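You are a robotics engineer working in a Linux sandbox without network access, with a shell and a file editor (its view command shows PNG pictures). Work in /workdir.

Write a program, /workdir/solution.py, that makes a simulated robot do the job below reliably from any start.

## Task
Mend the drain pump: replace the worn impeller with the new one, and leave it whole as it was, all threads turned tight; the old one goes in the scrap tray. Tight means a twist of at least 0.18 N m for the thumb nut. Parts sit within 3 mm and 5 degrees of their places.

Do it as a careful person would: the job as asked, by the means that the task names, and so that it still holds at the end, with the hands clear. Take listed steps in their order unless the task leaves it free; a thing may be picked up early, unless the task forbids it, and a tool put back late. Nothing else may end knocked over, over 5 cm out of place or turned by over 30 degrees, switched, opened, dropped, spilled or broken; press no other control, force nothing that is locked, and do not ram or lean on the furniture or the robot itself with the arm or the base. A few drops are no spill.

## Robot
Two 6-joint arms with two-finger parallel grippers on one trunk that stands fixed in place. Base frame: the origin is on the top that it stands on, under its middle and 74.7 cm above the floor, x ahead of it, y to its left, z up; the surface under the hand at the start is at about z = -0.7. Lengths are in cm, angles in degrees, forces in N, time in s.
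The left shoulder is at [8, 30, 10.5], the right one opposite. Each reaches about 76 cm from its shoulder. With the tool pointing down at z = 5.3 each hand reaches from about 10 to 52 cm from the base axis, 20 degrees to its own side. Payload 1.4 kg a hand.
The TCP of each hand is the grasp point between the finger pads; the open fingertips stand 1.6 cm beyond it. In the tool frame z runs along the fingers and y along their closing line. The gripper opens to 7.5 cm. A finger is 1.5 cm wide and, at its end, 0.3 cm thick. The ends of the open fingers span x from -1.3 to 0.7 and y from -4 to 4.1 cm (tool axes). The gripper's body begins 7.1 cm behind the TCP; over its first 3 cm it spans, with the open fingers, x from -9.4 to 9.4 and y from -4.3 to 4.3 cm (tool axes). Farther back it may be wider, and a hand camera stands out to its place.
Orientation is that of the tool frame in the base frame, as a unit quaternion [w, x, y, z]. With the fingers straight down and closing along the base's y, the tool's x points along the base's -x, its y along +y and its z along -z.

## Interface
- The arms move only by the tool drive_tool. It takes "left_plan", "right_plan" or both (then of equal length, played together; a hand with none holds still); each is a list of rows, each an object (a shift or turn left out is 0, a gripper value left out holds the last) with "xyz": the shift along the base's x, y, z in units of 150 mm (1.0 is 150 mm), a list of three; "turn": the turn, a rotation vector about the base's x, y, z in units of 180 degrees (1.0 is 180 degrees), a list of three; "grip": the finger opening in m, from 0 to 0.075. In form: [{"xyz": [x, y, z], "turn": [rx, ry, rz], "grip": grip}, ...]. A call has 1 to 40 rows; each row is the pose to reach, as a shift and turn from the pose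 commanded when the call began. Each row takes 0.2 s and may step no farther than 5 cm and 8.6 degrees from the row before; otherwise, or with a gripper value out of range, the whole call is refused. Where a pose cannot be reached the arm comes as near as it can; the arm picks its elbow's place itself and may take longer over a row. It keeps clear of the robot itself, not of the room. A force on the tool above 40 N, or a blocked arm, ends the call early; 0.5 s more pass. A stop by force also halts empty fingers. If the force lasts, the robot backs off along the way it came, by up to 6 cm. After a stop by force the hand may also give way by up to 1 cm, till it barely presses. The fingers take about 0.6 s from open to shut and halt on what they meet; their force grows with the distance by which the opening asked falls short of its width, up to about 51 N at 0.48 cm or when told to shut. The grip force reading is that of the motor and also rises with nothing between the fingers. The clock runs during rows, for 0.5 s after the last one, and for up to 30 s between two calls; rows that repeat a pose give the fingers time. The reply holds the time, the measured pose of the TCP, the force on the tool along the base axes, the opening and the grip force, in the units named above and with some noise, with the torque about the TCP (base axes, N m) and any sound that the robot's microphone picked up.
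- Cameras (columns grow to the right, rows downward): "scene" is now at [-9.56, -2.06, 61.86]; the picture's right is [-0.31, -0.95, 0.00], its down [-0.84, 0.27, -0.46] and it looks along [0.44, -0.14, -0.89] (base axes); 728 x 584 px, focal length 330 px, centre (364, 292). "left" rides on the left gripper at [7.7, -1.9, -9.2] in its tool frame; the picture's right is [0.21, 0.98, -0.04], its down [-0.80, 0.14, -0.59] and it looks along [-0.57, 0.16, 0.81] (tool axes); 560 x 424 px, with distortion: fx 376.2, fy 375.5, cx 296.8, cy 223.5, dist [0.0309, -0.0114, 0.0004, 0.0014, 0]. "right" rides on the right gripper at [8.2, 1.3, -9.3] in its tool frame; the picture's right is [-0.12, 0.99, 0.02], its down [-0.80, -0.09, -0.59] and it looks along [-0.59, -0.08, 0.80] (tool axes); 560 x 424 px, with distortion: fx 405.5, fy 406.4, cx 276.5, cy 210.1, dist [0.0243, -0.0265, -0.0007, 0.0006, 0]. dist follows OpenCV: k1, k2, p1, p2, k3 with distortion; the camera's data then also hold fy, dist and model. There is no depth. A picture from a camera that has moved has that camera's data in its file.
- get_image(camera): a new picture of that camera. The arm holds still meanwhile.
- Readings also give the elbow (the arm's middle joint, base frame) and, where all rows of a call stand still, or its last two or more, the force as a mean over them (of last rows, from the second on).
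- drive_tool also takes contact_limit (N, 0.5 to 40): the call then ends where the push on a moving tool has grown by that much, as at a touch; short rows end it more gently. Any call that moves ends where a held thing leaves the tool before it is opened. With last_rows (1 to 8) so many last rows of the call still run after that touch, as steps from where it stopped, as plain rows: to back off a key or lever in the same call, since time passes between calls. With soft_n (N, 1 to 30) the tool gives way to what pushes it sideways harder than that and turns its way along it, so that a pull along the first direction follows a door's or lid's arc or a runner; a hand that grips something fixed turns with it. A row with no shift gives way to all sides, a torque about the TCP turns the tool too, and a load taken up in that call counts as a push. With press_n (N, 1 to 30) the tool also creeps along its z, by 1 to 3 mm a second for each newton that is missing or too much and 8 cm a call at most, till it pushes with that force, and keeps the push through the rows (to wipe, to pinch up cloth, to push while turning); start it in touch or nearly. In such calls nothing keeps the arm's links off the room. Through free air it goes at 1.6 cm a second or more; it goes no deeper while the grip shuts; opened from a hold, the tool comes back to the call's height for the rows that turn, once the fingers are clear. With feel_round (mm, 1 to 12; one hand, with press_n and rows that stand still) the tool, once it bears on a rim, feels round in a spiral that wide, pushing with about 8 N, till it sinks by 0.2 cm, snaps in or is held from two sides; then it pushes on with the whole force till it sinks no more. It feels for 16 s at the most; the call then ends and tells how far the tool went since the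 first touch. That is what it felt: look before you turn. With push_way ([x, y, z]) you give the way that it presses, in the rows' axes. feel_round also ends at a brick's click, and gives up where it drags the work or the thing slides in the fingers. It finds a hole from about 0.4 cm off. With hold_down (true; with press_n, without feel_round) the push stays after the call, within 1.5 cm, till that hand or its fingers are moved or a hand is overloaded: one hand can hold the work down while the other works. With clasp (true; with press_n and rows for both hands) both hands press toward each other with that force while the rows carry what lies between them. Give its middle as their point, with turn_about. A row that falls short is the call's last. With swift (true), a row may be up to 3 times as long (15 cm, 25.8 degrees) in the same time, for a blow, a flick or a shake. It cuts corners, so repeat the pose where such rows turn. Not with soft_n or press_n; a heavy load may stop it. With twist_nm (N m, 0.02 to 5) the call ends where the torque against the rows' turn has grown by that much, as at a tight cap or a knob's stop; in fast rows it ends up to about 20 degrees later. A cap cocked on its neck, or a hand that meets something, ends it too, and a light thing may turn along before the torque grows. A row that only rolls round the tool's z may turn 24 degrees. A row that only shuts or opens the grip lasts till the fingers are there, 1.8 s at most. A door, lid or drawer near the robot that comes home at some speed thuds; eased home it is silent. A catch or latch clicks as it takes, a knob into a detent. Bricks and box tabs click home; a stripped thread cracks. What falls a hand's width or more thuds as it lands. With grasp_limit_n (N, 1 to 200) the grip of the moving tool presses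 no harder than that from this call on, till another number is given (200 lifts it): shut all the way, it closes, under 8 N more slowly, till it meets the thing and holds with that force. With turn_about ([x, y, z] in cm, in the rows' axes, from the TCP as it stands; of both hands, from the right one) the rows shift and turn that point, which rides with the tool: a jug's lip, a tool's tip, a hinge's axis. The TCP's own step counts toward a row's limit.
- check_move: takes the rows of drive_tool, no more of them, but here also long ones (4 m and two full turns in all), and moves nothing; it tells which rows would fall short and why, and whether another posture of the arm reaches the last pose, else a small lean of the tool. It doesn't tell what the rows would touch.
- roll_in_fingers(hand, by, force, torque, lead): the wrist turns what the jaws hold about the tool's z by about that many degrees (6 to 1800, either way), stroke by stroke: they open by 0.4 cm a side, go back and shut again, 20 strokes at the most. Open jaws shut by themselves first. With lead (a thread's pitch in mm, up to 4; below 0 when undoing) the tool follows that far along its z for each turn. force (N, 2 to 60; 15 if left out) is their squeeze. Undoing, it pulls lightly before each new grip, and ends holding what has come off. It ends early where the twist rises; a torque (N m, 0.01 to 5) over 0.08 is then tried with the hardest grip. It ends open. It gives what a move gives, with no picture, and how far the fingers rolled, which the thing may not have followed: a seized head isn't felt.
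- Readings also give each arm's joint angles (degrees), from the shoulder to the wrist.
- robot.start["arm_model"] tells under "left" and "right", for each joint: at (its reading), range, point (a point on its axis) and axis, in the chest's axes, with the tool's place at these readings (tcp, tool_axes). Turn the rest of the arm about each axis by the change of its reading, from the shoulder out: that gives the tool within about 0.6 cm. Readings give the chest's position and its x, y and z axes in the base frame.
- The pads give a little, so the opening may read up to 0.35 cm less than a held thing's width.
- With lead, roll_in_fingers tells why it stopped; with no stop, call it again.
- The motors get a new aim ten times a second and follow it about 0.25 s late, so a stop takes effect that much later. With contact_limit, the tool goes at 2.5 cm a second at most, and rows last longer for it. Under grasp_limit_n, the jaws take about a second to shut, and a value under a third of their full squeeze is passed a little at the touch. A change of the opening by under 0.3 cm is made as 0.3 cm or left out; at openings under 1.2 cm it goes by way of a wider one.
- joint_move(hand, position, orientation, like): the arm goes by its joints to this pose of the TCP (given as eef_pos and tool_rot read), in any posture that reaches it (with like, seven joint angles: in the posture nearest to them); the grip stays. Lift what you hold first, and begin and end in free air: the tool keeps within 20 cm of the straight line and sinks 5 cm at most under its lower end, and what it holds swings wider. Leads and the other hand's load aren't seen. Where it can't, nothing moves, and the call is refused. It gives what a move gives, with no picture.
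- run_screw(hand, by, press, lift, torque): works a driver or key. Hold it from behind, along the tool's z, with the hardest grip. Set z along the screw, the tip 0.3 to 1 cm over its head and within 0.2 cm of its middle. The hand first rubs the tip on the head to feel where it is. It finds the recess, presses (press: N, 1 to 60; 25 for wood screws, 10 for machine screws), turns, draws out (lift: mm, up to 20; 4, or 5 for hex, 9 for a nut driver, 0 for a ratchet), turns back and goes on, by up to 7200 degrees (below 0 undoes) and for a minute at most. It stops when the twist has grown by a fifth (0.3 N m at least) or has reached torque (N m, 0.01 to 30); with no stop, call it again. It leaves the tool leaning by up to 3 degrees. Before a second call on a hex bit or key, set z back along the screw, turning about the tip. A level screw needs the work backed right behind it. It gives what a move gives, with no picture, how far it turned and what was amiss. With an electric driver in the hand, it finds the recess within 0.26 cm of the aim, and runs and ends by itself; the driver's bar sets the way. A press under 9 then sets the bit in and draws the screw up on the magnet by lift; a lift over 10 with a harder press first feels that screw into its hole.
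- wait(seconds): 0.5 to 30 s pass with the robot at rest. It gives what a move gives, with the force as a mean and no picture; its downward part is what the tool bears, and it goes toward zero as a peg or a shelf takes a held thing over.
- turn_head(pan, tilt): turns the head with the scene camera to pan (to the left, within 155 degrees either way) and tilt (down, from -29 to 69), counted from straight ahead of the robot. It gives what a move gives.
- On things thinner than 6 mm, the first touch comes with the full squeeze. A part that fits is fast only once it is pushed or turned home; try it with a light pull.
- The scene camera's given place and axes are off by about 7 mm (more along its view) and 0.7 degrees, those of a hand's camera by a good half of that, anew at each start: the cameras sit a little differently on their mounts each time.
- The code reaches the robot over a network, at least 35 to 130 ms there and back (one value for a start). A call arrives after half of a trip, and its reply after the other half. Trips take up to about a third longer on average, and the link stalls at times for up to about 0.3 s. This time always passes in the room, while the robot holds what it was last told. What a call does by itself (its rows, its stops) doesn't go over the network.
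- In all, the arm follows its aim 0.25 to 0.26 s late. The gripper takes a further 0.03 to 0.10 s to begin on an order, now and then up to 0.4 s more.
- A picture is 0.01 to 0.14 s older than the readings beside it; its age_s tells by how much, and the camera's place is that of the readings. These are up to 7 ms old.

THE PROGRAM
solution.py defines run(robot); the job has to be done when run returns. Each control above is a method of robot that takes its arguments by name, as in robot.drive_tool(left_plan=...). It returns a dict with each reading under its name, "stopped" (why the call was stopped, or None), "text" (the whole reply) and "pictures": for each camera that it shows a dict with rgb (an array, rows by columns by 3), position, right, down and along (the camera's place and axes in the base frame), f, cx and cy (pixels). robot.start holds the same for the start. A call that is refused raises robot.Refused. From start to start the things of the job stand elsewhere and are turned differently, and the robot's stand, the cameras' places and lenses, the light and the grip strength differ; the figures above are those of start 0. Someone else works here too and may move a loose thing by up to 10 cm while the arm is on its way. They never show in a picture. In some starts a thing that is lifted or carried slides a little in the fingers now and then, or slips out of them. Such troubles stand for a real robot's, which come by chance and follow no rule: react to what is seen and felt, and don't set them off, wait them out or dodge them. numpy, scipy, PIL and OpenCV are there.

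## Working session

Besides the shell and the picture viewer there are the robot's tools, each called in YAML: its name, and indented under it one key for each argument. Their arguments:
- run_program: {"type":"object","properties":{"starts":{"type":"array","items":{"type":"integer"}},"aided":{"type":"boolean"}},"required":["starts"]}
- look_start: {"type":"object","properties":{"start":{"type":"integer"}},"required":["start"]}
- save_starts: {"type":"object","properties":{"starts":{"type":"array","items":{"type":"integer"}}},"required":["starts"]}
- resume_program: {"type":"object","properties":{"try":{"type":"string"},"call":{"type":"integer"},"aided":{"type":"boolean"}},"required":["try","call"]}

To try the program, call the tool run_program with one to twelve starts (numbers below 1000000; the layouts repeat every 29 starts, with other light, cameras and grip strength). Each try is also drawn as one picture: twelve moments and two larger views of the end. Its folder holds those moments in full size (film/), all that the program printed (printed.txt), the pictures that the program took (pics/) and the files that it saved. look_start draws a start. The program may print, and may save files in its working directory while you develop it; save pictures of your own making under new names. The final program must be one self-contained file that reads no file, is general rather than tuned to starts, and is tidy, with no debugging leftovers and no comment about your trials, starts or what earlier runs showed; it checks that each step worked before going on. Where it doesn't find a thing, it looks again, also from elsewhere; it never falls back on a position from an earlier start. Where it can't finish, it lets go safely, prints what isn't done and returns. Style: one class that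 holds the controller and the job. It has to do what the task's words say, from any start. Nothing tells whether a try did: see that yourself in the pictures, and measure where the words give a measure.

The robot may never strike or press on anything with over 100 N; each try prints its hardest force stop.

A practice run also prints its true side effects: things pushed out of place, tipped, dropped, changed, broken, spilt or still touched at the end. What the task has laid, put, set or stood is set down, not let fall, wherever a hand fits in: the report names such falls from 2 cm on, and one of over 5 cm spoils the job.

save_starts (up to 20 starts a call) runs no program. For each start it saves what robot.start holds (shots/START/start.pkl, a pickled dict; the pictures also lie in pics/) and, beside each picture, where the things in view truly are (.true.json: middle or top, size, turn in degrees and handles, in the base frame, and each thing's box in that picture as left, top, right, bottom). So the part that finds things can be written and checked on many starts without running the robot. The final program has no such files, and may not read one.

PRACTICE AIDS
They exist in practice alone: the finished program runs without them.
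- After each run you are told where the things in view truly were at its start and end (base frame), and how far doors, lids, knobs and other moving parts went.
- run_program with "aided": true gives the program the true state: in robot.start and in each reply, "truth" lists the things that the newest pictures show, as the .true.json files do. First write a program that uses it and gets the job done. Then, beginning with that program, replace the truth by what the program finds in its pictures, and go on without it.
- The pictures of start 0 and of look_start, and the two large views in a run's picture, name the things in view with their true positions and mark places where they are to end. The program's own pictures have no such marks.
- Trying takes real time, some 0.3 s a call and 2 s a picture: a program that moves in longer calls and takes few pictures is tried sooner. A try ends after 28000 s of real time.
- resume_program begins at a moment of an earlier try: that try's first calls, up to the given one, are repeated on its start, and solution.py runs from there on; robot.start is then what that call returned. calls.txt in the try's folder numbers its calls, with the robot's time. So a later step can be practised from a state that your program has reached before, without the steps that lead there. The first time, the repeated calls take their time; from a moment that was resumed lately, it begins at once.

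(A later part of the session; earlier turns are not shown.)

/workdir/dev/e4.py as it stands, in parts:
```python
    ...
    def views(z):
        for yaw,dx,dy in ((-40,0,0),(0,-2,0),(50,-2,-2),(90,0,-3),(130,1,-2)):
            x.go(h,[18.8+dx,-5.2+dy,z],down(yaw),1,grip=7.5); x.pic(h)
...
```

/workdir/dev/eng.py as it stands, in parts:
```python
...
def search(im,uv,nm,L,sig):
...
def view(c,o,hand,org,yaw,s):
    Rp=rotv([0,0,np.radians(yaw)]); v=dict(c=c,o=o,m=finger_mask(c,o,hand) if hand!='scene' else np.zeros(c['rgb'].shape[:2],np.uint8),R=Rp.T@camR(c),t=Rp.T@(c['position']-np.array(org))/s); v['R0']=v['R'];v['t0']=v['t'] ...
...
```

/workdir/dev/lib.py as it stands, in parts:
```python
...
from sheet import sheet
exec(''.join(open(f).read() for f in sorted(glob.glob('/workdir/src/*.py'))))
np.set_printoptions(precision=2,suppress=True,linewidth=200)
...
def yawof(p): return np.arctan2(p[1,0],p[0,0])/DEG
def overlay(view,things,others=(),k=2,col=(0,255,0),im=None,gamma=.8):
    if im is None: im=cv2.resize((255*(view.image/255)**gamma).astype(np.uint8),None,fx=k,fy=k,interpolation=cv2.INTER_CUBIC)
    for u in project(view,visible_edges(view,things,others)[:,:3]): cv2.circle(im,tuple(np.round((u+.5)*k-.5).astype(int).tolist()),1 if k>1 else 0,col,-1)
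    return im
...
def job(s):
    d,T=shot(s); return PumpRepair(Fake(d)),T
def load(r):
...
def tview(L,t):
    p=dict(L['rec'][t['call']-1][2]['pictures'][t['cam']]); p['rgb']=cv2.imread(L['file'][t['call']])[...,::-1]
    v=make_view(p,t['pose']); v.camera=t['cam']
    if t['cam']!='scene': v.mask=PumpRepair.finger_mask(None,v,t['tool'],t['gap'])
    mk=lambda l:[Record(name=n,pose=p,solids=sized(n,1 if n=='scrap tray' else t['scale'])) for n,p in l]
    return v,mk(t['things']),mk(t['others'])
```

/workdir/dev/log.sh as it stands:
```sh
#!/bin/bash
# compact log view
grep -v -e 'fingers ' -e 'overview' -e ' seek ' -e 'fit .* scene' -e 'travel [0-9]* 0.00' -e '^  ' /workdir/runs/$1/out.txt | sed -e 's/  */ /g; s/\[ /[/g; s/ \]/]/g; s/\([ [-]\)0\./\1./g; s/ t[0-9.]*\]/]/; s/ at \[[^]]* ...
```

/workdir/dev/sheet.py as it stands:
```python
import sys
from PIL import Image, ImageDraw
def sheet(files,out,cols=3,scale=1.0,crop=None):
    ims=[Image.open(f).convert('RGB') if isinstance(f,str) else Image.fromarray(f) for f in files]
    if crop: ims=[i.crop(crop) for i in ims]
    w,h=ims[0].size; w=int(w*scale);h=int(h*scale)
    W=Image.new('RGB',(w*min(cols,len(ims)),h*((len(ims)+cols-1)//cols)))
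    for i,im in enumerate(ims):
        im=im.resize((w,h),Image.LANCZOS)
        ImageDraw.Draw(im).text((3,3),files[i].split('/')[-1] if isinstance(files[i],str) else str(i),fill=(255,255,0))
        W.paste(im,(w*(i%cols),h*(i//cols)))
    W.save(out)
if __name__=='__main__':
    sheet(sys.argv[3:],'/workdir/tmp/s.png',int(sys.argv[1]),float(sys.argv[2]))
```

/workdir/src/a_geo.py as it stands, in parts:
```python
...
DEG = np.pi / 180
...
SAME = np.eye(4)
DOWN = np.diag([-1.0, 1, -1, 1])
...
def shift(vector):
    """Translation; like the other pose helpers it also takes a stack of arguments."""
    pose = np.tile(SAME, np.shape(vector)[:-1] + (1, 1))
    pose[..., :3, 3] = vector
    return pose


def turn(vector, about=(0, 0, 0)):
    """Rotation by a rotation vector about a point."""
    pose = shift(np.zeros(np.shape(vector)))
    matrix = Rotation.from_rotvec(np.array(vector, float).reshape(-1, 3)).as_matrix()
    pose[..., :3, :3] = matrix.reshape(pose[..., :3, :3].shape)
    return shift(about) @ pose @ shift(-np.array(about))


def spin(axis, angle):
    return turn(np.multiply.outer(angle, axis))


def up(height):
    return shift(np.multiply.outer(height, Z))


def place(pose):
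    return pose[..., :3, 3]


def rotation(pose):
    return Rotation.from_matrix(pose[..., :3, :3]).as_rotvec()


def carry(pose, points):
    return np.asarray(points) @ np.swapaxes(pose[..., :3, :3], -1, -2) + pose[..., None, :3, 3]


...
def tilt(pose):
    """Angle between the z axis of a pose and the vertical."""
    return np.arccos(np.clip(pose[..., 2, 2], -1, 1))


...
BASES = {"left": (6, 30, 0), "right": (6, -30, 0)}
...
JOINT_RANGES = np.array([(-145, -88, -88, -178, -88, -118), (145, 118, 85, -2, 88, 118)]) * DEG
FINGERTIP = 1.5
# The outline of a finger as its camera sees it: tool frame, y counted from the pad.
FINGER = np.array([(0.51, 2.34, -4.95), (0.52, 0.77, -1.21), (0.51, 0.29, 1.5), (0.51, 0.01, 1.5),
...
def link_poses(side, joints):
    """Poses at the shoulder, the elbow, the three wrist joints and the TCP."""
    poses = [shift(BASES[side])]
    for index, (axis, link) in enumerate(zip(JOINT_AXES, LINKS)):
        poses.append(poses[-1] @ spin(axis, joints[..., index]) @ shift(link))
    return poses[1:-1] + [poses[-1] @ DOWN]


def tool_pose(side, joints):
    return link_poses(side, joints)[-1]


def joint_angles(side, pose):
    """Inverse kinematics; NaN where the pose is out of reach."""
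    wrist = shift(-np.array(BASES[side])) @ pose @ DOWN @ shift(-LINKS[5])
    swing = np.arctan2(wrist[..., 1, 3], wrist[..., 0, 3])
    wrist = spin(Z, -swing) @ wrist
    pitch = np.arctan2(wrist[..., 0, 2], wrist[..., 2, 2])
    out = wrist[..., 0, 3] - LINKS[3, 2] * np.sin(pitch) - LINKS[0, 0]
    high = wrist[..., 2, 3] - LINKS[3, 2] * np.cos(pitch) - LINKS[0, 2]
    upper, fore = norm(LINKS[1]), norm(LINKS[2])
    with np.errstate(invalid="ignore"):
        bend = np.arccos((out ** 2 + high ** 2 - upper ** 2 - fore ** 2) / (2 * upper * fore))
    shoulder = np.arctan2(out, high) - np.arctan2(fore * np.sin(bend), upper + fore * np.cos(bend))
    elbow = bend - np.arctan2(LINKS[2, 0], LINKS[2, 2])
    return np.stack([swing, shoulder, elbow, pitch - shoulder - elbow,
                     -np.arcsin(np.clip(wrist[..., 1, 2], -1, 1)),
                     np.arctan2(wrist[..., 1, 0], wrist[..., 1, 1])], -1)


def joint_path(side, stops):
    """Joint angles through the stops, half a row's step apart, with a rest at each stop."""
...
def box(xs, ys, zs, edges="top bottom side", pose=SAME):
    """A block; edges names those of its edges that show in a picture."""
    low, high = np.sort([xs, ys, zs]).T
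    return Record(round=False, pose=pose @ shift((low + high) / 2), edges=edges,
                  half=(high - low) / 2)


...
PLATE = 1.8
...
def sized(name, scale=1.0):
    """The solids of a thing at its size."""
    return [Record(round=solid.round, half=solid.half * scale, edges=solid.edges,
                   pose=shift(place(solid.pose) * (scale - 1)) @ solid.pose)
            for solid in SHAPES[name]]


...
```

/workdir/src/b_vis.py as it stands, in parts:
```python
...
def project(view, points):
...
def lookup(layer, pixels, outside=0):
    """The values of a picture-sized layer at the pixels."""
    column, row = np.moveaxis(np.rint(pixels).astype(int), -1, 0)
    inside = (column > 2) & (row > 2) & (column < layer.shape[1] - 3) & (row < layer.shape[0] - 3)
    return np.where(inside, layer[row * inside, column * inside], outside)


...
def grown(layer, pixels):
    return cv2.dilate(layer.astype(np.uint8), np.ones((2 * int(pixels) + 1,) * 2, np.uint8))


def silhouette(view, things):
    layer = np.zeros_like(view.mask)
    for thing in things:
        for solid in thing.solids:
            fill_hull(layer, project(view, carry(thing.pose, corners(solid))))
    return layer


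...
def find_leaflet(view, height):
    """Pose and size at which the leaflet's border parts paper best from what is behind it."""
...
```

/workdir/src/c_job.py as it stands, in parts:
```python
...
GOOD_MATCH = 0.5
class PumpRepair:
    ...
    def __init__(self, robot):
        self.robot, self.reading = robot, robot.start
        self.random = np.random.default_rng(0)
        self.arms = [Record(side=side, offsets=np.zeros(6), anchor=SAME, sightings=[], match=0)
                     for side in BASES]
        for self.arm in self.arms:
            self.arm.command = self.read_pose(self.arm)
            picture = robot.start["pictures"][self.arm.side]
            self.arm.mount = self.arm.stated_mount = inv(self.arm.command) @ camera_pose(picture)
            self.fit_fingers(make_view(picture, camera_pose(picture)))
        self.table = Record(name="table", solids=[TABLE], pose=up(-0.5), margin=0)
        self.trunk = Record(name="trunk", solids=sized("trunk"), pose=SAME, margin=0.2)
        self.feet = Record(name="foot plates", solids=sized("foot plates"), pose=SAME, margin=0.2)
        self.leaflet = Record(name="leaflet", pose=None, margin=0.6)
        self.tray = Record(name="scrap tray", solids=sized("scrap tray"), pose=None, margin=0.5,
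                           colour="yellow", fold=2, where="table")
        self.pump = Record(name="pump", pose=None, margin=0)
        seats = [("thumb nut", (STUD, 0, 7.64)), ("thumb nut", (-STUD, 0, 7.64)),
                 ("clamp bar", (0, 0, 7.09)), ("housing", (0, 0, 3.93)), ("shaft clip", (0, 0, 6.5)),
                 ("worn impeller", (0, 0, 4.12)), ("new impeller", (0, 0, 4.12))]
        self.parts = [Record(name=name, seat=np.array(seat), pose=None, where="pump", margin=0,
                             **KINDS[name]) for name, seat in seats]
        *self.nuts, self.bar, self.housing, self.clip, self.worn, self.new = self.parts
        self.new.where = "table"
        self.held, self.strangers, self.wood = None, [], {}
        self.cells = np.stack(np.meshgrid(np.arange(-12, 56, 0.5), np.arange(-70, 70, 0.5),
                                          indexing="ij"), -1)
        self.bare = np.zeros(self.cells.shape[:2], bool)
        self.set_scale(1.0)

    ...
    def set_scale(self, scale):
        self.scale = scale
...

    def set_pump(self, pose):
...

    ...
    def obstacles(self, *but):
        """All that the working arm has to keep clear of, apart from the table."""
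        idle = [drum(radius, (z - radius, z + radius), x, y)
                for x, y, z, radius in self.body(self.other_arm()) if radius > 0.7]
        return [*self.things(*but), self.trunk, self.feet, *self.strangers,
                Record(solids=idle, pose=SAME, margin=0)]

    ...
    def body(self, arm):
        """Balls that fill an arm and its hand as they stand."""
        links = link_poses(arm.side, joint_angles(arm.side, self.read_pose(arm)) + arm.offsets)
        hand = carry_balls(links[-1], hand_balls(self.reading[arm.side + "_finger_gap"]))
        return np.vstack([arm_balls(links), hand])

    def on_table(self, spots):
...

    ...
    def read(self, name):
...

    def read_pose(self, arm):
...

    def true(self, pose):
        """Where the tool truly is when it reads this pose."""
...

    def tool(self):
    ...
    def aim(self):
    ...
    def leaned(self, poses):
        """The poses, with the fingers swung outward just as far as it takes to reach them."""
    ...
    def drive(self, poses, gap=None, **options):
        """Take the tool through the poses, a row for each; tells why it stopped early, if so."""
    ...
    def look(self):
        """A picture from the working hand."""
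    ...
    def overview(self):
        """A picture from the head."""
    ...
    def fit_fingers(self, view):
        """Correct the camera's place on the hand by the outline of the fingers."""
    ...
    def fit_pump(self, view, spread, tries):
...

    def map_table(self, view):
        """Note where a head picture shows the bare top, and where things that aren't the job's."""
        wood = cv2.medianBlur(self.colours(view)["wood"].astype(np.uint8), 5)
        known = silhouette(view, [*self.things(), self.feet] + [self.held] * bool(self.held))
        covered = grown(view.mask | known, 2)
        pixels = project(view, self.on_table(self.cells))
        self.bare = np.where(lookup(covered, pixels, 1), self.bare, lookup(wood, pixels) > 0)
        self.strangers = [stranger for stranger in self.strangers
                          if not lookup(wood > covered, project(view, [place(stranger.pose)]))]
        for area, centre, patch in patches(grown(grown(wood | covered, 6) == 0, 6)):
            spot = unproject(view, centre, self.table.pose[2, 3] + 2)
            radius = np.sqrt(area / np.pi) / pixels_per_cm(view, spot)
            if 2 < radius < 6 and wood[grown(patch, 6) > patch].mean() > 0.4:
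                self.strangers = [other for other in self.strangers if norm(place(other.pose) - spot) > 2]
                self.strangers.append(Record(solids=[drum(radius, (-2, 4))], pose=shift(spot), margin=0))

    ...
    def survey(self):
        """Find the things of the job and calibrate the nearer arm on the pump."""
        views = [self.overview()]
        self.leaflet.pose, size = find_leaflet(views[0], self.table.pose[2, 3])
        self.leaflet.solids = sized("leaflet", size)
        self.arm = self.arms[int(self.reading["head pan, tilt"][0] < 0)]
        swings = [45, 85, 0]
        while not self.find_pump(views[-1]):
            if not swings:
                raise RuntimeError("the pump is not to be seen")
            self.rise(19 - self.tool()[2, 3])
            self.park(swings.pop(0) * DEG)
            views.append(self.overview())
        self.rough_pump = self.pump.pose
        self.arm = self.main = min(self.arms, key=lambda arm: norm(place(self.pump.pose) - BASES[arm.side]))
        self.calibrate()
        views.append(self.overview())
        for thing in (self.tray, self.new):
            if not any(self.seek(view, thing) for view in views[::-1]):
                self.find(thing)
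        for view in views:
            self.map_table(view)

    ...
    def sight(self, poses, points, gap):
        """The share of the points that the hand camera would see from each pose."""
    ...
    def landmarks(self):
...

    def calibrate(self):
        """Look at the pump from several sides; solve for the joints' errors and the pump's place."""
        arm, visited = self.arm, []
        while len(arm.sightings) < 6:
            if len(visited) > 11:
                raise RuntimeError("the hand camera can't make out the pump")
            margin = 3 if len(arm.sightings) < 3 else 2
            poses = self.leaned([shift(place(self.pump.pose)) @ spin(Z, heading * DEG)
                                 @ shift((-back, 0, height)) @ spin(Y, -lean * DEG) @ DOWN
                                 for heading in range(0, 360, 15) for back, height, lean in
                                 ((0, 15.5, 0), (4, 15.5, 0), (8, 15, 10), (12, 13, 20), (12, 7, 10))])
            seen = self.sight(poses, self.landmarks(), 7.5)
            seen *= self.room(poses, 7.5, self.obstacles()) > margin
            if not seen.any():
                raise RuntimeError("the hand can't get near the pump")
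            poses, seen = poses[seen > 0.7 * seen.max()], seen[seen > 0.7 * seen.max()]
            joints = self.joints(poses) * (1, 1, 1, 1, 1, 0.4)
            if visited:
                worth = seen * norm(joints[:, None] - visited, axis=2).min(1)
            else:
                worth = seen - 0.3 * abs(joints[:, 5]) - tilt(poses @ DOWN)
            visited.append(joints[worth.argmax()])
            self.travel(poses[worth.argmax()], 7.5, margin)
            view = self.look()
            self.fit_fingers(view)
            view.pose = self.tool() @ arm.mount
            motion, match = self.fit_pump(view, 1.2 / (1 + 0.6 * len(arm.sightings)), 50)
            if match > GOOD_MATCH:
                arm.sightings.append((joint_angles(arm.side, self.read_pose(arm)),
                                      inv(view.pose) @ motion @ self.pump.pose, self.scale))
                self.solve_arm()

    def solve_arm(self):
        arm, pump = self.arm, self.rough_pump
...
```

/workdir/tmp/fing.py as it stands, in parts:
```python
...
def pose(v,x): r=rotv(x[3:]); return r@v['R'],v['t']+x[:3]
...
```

```bash
cd /workdir
cat >> src/b_vis.py <<'E'
def find_rim(view, middle, yaw):
    """The top's frame and its extent (xs, ys) in it: the strongest straight edges round middle."""
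    grid = np.stack(np.meshgrid(np.arange(-90, 91), np.arange(-90, 91), 0), -1)[:, :, 0]
    tones = np.where(view.mask[..., None], np.nan, np.log(view.image + 8))

    def edge(plan, span, stretch):
        """Where in the span the colour changes most along the whole stretch, and by how much."""
        rows, plan = np.arange(*span) + 90, plan[:, stretch[0] + 90:stretch[1] + 90]
        change = np.nan_to_num(np.clip(plan[rows + 1] - plan[rows - 1], -0.2, 0.2))
        strength = norm(change.mean(1), axis=1)
        return rows[strength.argmax()] - 90, strength.max()

    best = (-1,)
    for angle in yaw + np.arange(-30, 31) * DEG:
        frame = shift(middle) @ spin(Z, angle)
        pixels = project(view, carry(frame, grid))
        plan = np.stack([lookup(tones[..., k], pixels, np.nan) for k in range(3)], -1)
        (near, first), (far, second) = (edge(plan, span, (-55, 55)) for span in ((-40, -8), (22, 60)))
        if first + second > best[0]:
            xs = [edge(plan.swapaxes(0, 1), span, (near, far))[0] for span in ((-88, -50), (50, 88))]
            best = (first + second, frame, xs, (near, far))
    return best[1:]


E
cat > tmp/a11.py <<'E'
exec(open('/workdir/dev/lib.py').read())
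ims=[]
for s in range(0,40):
    j,T=job(s); v=j.overview()
    j.leaflet.pose,size=find_leaflet(v,-.5); j.leaflet.solids=sized('leaflet',size)
    v.mask|=grown(silhouette(v,[j.leaflet,j.feet]),3)
    f,xs,ys=find_rim(v,(*T['clamp bar']['centre'][:2],-.5),yawof(j.leaflet.pose)*DEG)
    print(s,np.array([round(yawof(f)-T['clamp bar']['yaw']),*xs,*ys,ys[1]-ys[0]]),end='\n' if s%4==3 else ' | ')
    im=v.image.astype(np.uint8).copy()
    if s<30: ims.append(cv2.resize(overlay(v,[Record(pose=f,solids=[box(xs,ys,(-1,0),'top')])],k=2,col=(255,0,0)),None,fx=.2,fy=.2,interpolation=cv2.INTER_AREA))
sheet(ims,'/workdir/tmp/s.png',6)
E
time python tmp/a11.py
```

```text
0 [  0 -71  70 -25  53  78] | 1 [ -1 -58  70 -25  29  54] | 2 [  0 -70  71 -25  54  79] | 3 [ -1 -84  53 -25  49  74]
4 [ -1 -51  71 -25  23  48] | 5 [  0 -60  72 -25  50  75] | 6 [ -2 -53  70 -25  57  82] | 7 [  0 -52  70 -25  50  75]
8 [ -1 -69  70 -25  52  77] | 9 [  0 -57  71 -25  53  78] | 10 [  1 -59  71 -25  51  76] | 11 [  1 -79  70 -25  50  75]
12 [ -1 -70  71 -25  24  49] | 13 [ -1 -55  71 -25  29  54] | 14 [ -1 -85  69 -25  51  76] | 15 [  0 -71  71 -25  49  74]
16 [  1 -55  71 -25  51  76] | 17 [  1 -69  70 -25  51  76] | 18 [  0 -71  71 -25  51  76] | 19 [ -2 -57  72 -25  24  49]
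20 [  0 -84  70 -25  50  75] | 21 [  1 -54  70 -25  50  75] | 22 [  0 -56  70 -25  50  75] | 23 [  0 -70  71 -25  50  75]
24 [ -1 -52  71 -25  53  78] | 25 [  0 -53  70 -25  50  75] | 26 [ -1 -55  70 -25  50  75] | 27 [  0 -81  70 -25  51  76]
28 [ -1 -70  71 -25  32  57] | 29 [  1 -69  70 -25  50  75] | 30 [  0 -58  70 -25  54  79] | 31 [  0 -71  71 -25  33  58]
32 [ -1 -84  70 -25  50  75] | 33 [ -1 -88  71 -25  22  47] | 34 [  0 -88  72 -25  53  78] | 35 [ -1 -70  71 -25  23  48]
36 [  0 -53  70 -25  50  75] | 37 [  0 -69  70 -25  52  77] | 38 [ -1 -56  71 -25  51  76] | 39 [  0 -70  72 -25  50  75]
real	0m18.314s
user	0m17.817s
sys	0m0.690s
```

View /workdir/tmp/s.png

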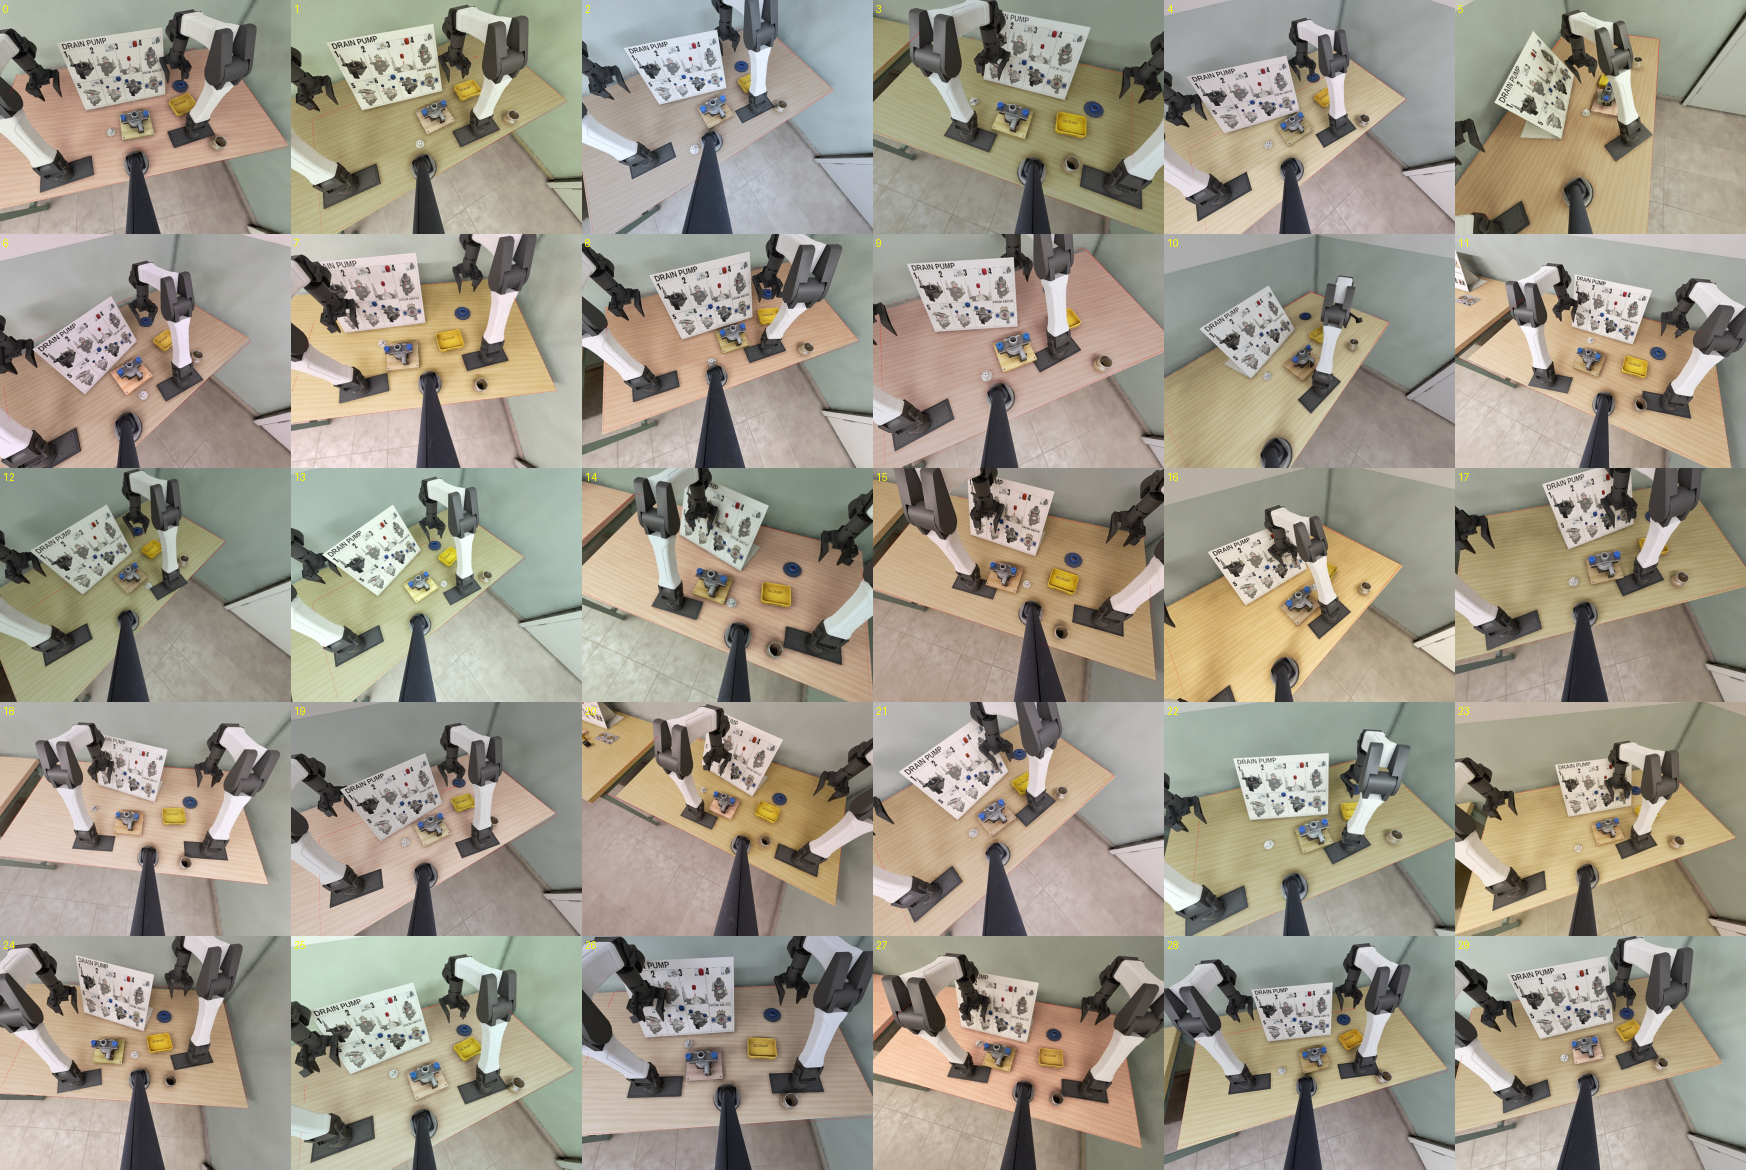

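```bash
cd /workdir && cat > dev/ed.py <<'E'
class Ed:
    def __init__(s,f): s.f='/workdir/src/'+f; s.c=open(s.f).read()
    def rep(s,a,b,n=1):
        assert s.c.count(a)>=1,a
        assert n==0 or s.c.count(a)==n,(s.c.count(a),a)
        s.c=s.c.replace(a,b)
    def cut(s,a,b,new):
        i=s.c.index(a); j=s.c.index(b,i+1) if b else len(s.c); s.c=s.c[:i]+new+s.c[j:]
    def fn(s,name,new):
        import re
        m=re.search(r'^( *)def '+name+r'\(',s.c,re.M); ind=m.group(1)
        e=re.compile(r'^ {0,%d}[^ \n]'%len(ind),re.M).search(s.c,s.c.index('\n',m.end()))
        j=e.start() if e else len(s.c); tail=s.c[m.start():j]; tail=tail[len(tail.rstrip('\n')):]
        s.c=s.c[:m.start()]+(new.strip('\n')+tail if new else '')+s.c[j:]
    def save(s): open(s.f,'w').write(s.c)
G,V,J=Ed('a_geo.py'),Ed('b_vis.py'),Ed('c_job.py')
def save(): G.save();V.save();J.save()
E
cat > tmp/e.py <<'E'
exec(open('/workdir/dev/ed.py').read())
V.fn('find_rim','''
def find_rim(view, frame):
    """The extent of the bench along frame's x and y: the strongest straight edges round it."""
    grid = np.stack(np.meshgrid(np.arange(-90, 91), np.arange(-90, 91), 0), -1)[:, :, 0]
    pixels = project(view, carry(frame, grid))
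    tones = np.where(view.mask[..., None], np.nan, np.log(view.image + 8))
    plan = np.stack([lookup(tones[..., channel], pixels, np.nan) for channel in range(3)], -1)

    def edge(lines, span, stretch):
        rows, lines = np.arange(*span) + 90, lines[:, stretch[0] + 90:stretch[1] + 90]
        change = np.nan_to_num(np.clip(lines[rows + 1] - lines[rows - 1], -0.2, 0.2))
        return rows[norm(change.mean(1), axis=1).argmax()] - 90

    ys = [edge(plan, span, (-55, 55)) for span in ((-40, -10), (36, 60))]
    return [edge(plan.swapaxes(0, 1), span, ys) for span in ((-88, -56), (56, 88))], ys
''')
G.rep('''FINGERTIP = 1.5
''','''# What the readings miss, as (usual value, spread): joint angles, shift and turn of the arm's base.
ARM_ERRORS = np.array([(0, 0.5), (1.1, 0.5), (0.4, 0.5), (0, 1.8), (0, 1.8), (0, 2), (0, 0.7), (0, 0.2),
                       (0, 0.15), (0, 0.2), (-1.3, 0.4)]).T * np.repeat((DEG, 1, DEG), (6, 3, 2))
FINGERTIP = 1.5
''')
G.rep('''def joint_angles(side, pose):''','''def base_error(errors):
    return shift(errors[6:9]) @ turn((*errors[9:11], 0))


def joint_angles(side, pose):''')
J.rep('''Record(side=side, offsets=np.zeros(6), anchor=SAME, sightings=[], match=0)
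                     for side in BASES]''','''Record(side=side, errors=ARM_ERRORS[0], anchor=base_error(ARM_ERRORS[0]), match=0)
                     for side in BASES]''')
J.rep('''        links = link_poses(arm.side, joint_angles(arm.side, self.read_pose(arm)) + arm.offsets)
''','''        joints = joint_angles(arm.side, self.read_pose(arm)) + arm.errors[:6]
        links = arm.anchor @ link_poses(arm.side, joints)
''')
J.fn('calibrate','''
    def calibrate(self):
        """Look at the pump from several sides; solve for the arm's errors and the pump's place."""
        arm, rough, visited, sightings = self.arm, self.pump.pose, [], []
        while len(sightings) < 7:
            margin = 2.5 if len(sightings) < 3 else 2
            poses = self.leaned([shift(place(self.pump.pose)) @ spin(Z, heading * DEG)
                                 @ shift((-back, 0, height)) @ spin(Y, -lean * DEG) @ DOWN
                                 for heading in range(0, 360, 15) for back, height, lean in
                                 ((0, 15.5, 0), (4, 15.5, 0), (8, 15, 10), (12, 13, 20), (12, 7, 10))])
            seen = self.sight(poses, self.landmarks(), 7.5)
            seen *= self.room(poses, 7.5, self.obstacles()) > margin
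            if len(visited) > 20 or not seen.any():
                raise RuntimeError("the hand camera can't make out the pump")
            poses, seen = poses[seen > 0.7 * seen.max()], seen[seen > 0.7 * seen.max()]
            joints = self.joints(poses) * (1, 1, 1, 1, 1, 0.4)
            if visited:
                worth = seen * norm(joints[:, None] - visited, axis=2).min(1)
            else:
                worth = seen - 0.3 * abs(joints[:, 5]) - tilt(poses @ DOWN)
            visited.append(joints[worth.argmax()])
            if self.find_way(poses[worth.argmax()], 7.5, margin) is None:
                continue
            self.travel(poses[worth.argmax()], 7.5, margin)
            view = self.look()
            self.fit_fingers(view)
            view.pose = self.tool() @ arm.mount
            motion, match = self.fit_pump(view, 1.2 / (1 + 0.6 * len(sightings)), 50)
            if match > GOOD_MATCH:
                sightings.append((joint_angles(arm.side, self.read_pose(arm)),
                                  inv(view.pose) @ motion @ self.pump.pose, self.scale))
                self.solve_arm(sightings, rough)
''')
J.fn('solve_arm','''
    def solve_arm(self, sightings, rough):
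        """Fit arm errors, pump pose and size to the sightings and to the head's rough pose."""
        arm = self.arm
        joints, seen, scales = (np.array(column) for column in zip(*sightings))
        usual = np.r_[ARM_ERRORS[0], place(rough), np.arctan2(rough[1, 0], rough[0, 0]), scales[0]]
        spread = np.r_[ARM_ERRORS[1], 0.25, 0.25, 0.3, 0.7 * DEG, 0.03]

        def pump(state):
            return shift(state[11:14]) @ spin(Z, state[14])

        def misfit(state):
            resized = shift(place(seen) * (state[15] / scales[:, None] - 1)) @ seen
            cameras = base_error(state) @ tool_pose(arm.side, joints + state[:6]) @ arm.mount
            error = inv(pump(state) @ up(6)) @ cameras @ resized @ up(6)
            return np.r_[place(error).ravel() / 0.08, rotation(error).ravel() / (0.25 * DEG),
                         (state - usual) / spread]

        state = least_squares(misfit, usual, loss="soft_l1", f_scale=2, x_scale=spread).x
        self.note("solve", state[:6] / DEG, state[6:9], state[9:11] / DEG, round(state[15], 4), "rms", misfit(state)[:-16].reshape(2, -1).std(1))  #D
        arm.errors, arm.anchor = state[:11], base_error(state)
        self.set_scale(state[15])
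        self.set_pump(pump(state))
        self.table.pose = up(state[13] - PLATE)
''')
J.rep('arm.offsets','arm.errors[:6]',0)
J.fn('travel','''
    def find_way(self, goal, gap, margin):
        """Rows of a low way to a pose that keeps clear of everything known, or None."""
        side, start = self.arm.side, self.aim()
        things, ends = [self.table, *self.obstacles()], np.array([start, goal])
        inward = (BASES[side] - place(ends)) * (1, 1, 0)
        inward -= 22 * inward / norm(inward, axis=1, keepdims=True)
        best = Record(spare=-np.inf, stops=None, path=None)
        ways = [(0, 0), *product((0, 0.5, 1), (7, 11, 14, 17, 19, 21))]
        for attempt in range(200):
            if attempt < len(ways):
                pull, height = ways[attempt]
                lifted = self.leaned(shift(pull * inward) @ up(np.maximum(height - ends[:, 2, 3], 0)) @ ends)
                stops = self.joints(np.array([start, *lifted, goal]))
            elif best.path is not None:
                stops = best.stops.copy()
                stops[1:3] += (self.random.normal(size=(2, 6)) * self.random.random((2, 1))
                               * (12, 12, 10, 12, 8, 50) * DEG)
            if np.isnan(stops).any():
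                continue
            path = self.true(tool_pose(side, joint_path(side, stops)))
            room = self.room(path, gap, things, self.held)
            gone = np.r_[0, np.cumsum(norm(np.diff(place(path), axis=0), axis=1))]
            wanted = np.minimum(room[0] + 0.2 * gone, room[-1] + 0.2 * (gone[-1] - gone))
            spare = (room - np.clip(wanted - 0.3, -3, margin))[2:].min(initial=0)
            if spare > best.spare:
                best = Record(spare=spare, stops=stops, path=path)
            if spare >= 0:
                break
        self.note("travel", attempt, best.spare)  #D
        return best.path[::-2][::-1] if best.spare > -0.6 * margin else None

    def travel(self, goal, gap=None, margin=1.5):
        """Go to a pose round all that is in the way."""
        self.arm.anchor = base_error(self.arm.errors)
        way = self.find_way(goal, max(gap or 0, self.read("finger_gap")), margin)
        if way is None:
            raise RuntimeError("there is no clear way for the arm")
        self.drive(way, gap)
''')
J.rep('''        self.held, self.strangers, self.wood = None, [], {}
''','''        self.walls = Record(name="walls", solids=[], pose=SAME, margin=0)
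        self.held, self.strangers, self.wood = None, [], {}
''')
J.rep('self.trunk, self.feet, *self.strangers,','self.trunk, self.feet, self.walls, *self.strangers,')
J.rep('''        self.rough_pump = self.pump.pose
''','''        self.map_bench(views[-1])
''')
J.rep('''    def map_table(self''','''    def map_bench(self, view):
        """Find the rim of the bench; there may be a wall wherever it isn't the robot's side."""
        yaw = np.arctan2(self.pump.pose[1, 0], self.pump.pose[0, 0])
        self.walls.pose = shift(self.on_table(self.pump.pose[:2, 3])) @ spin(Z, yaw)
        mask = view.mask | grown(silhouette(view, [self.leaflet, self.feet]), 3)
        self.rim = xs, ys = find_rim(Record(**{**vars(view), "mask": mask}), self.walls.pose)
        self.walls.solids = [box(*span, (-50, 99)) for span in (
            (xs, (ys[1], 200)), ((-200, xs[0]), (-99, 99)), ((xs[1], 200), (-99, 99)))]

    def inside_rim(self, points):
        """How far inside the bench's rim the points are."""
        local, (low, high) = carry(inv(self.walls.pose), points)[..., :2], np.transpose(self.rim)
        return np.minimum(local - low, high - local).min(-1)

    def map_table(self''')
save()
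E
python tmp/e.py; git -C /workdir init -q 2>/dev/null; printf 'runs\nshots\ntmp\npics\nstart0\n__pycache__\n' > .gitignore; git add -A >/dev/null 2>&1; git commit -qm wip 2>&1 | tail -1; grep -n "sag" src/c_job.py
```

```text
bash: line 342: git: command not found
```

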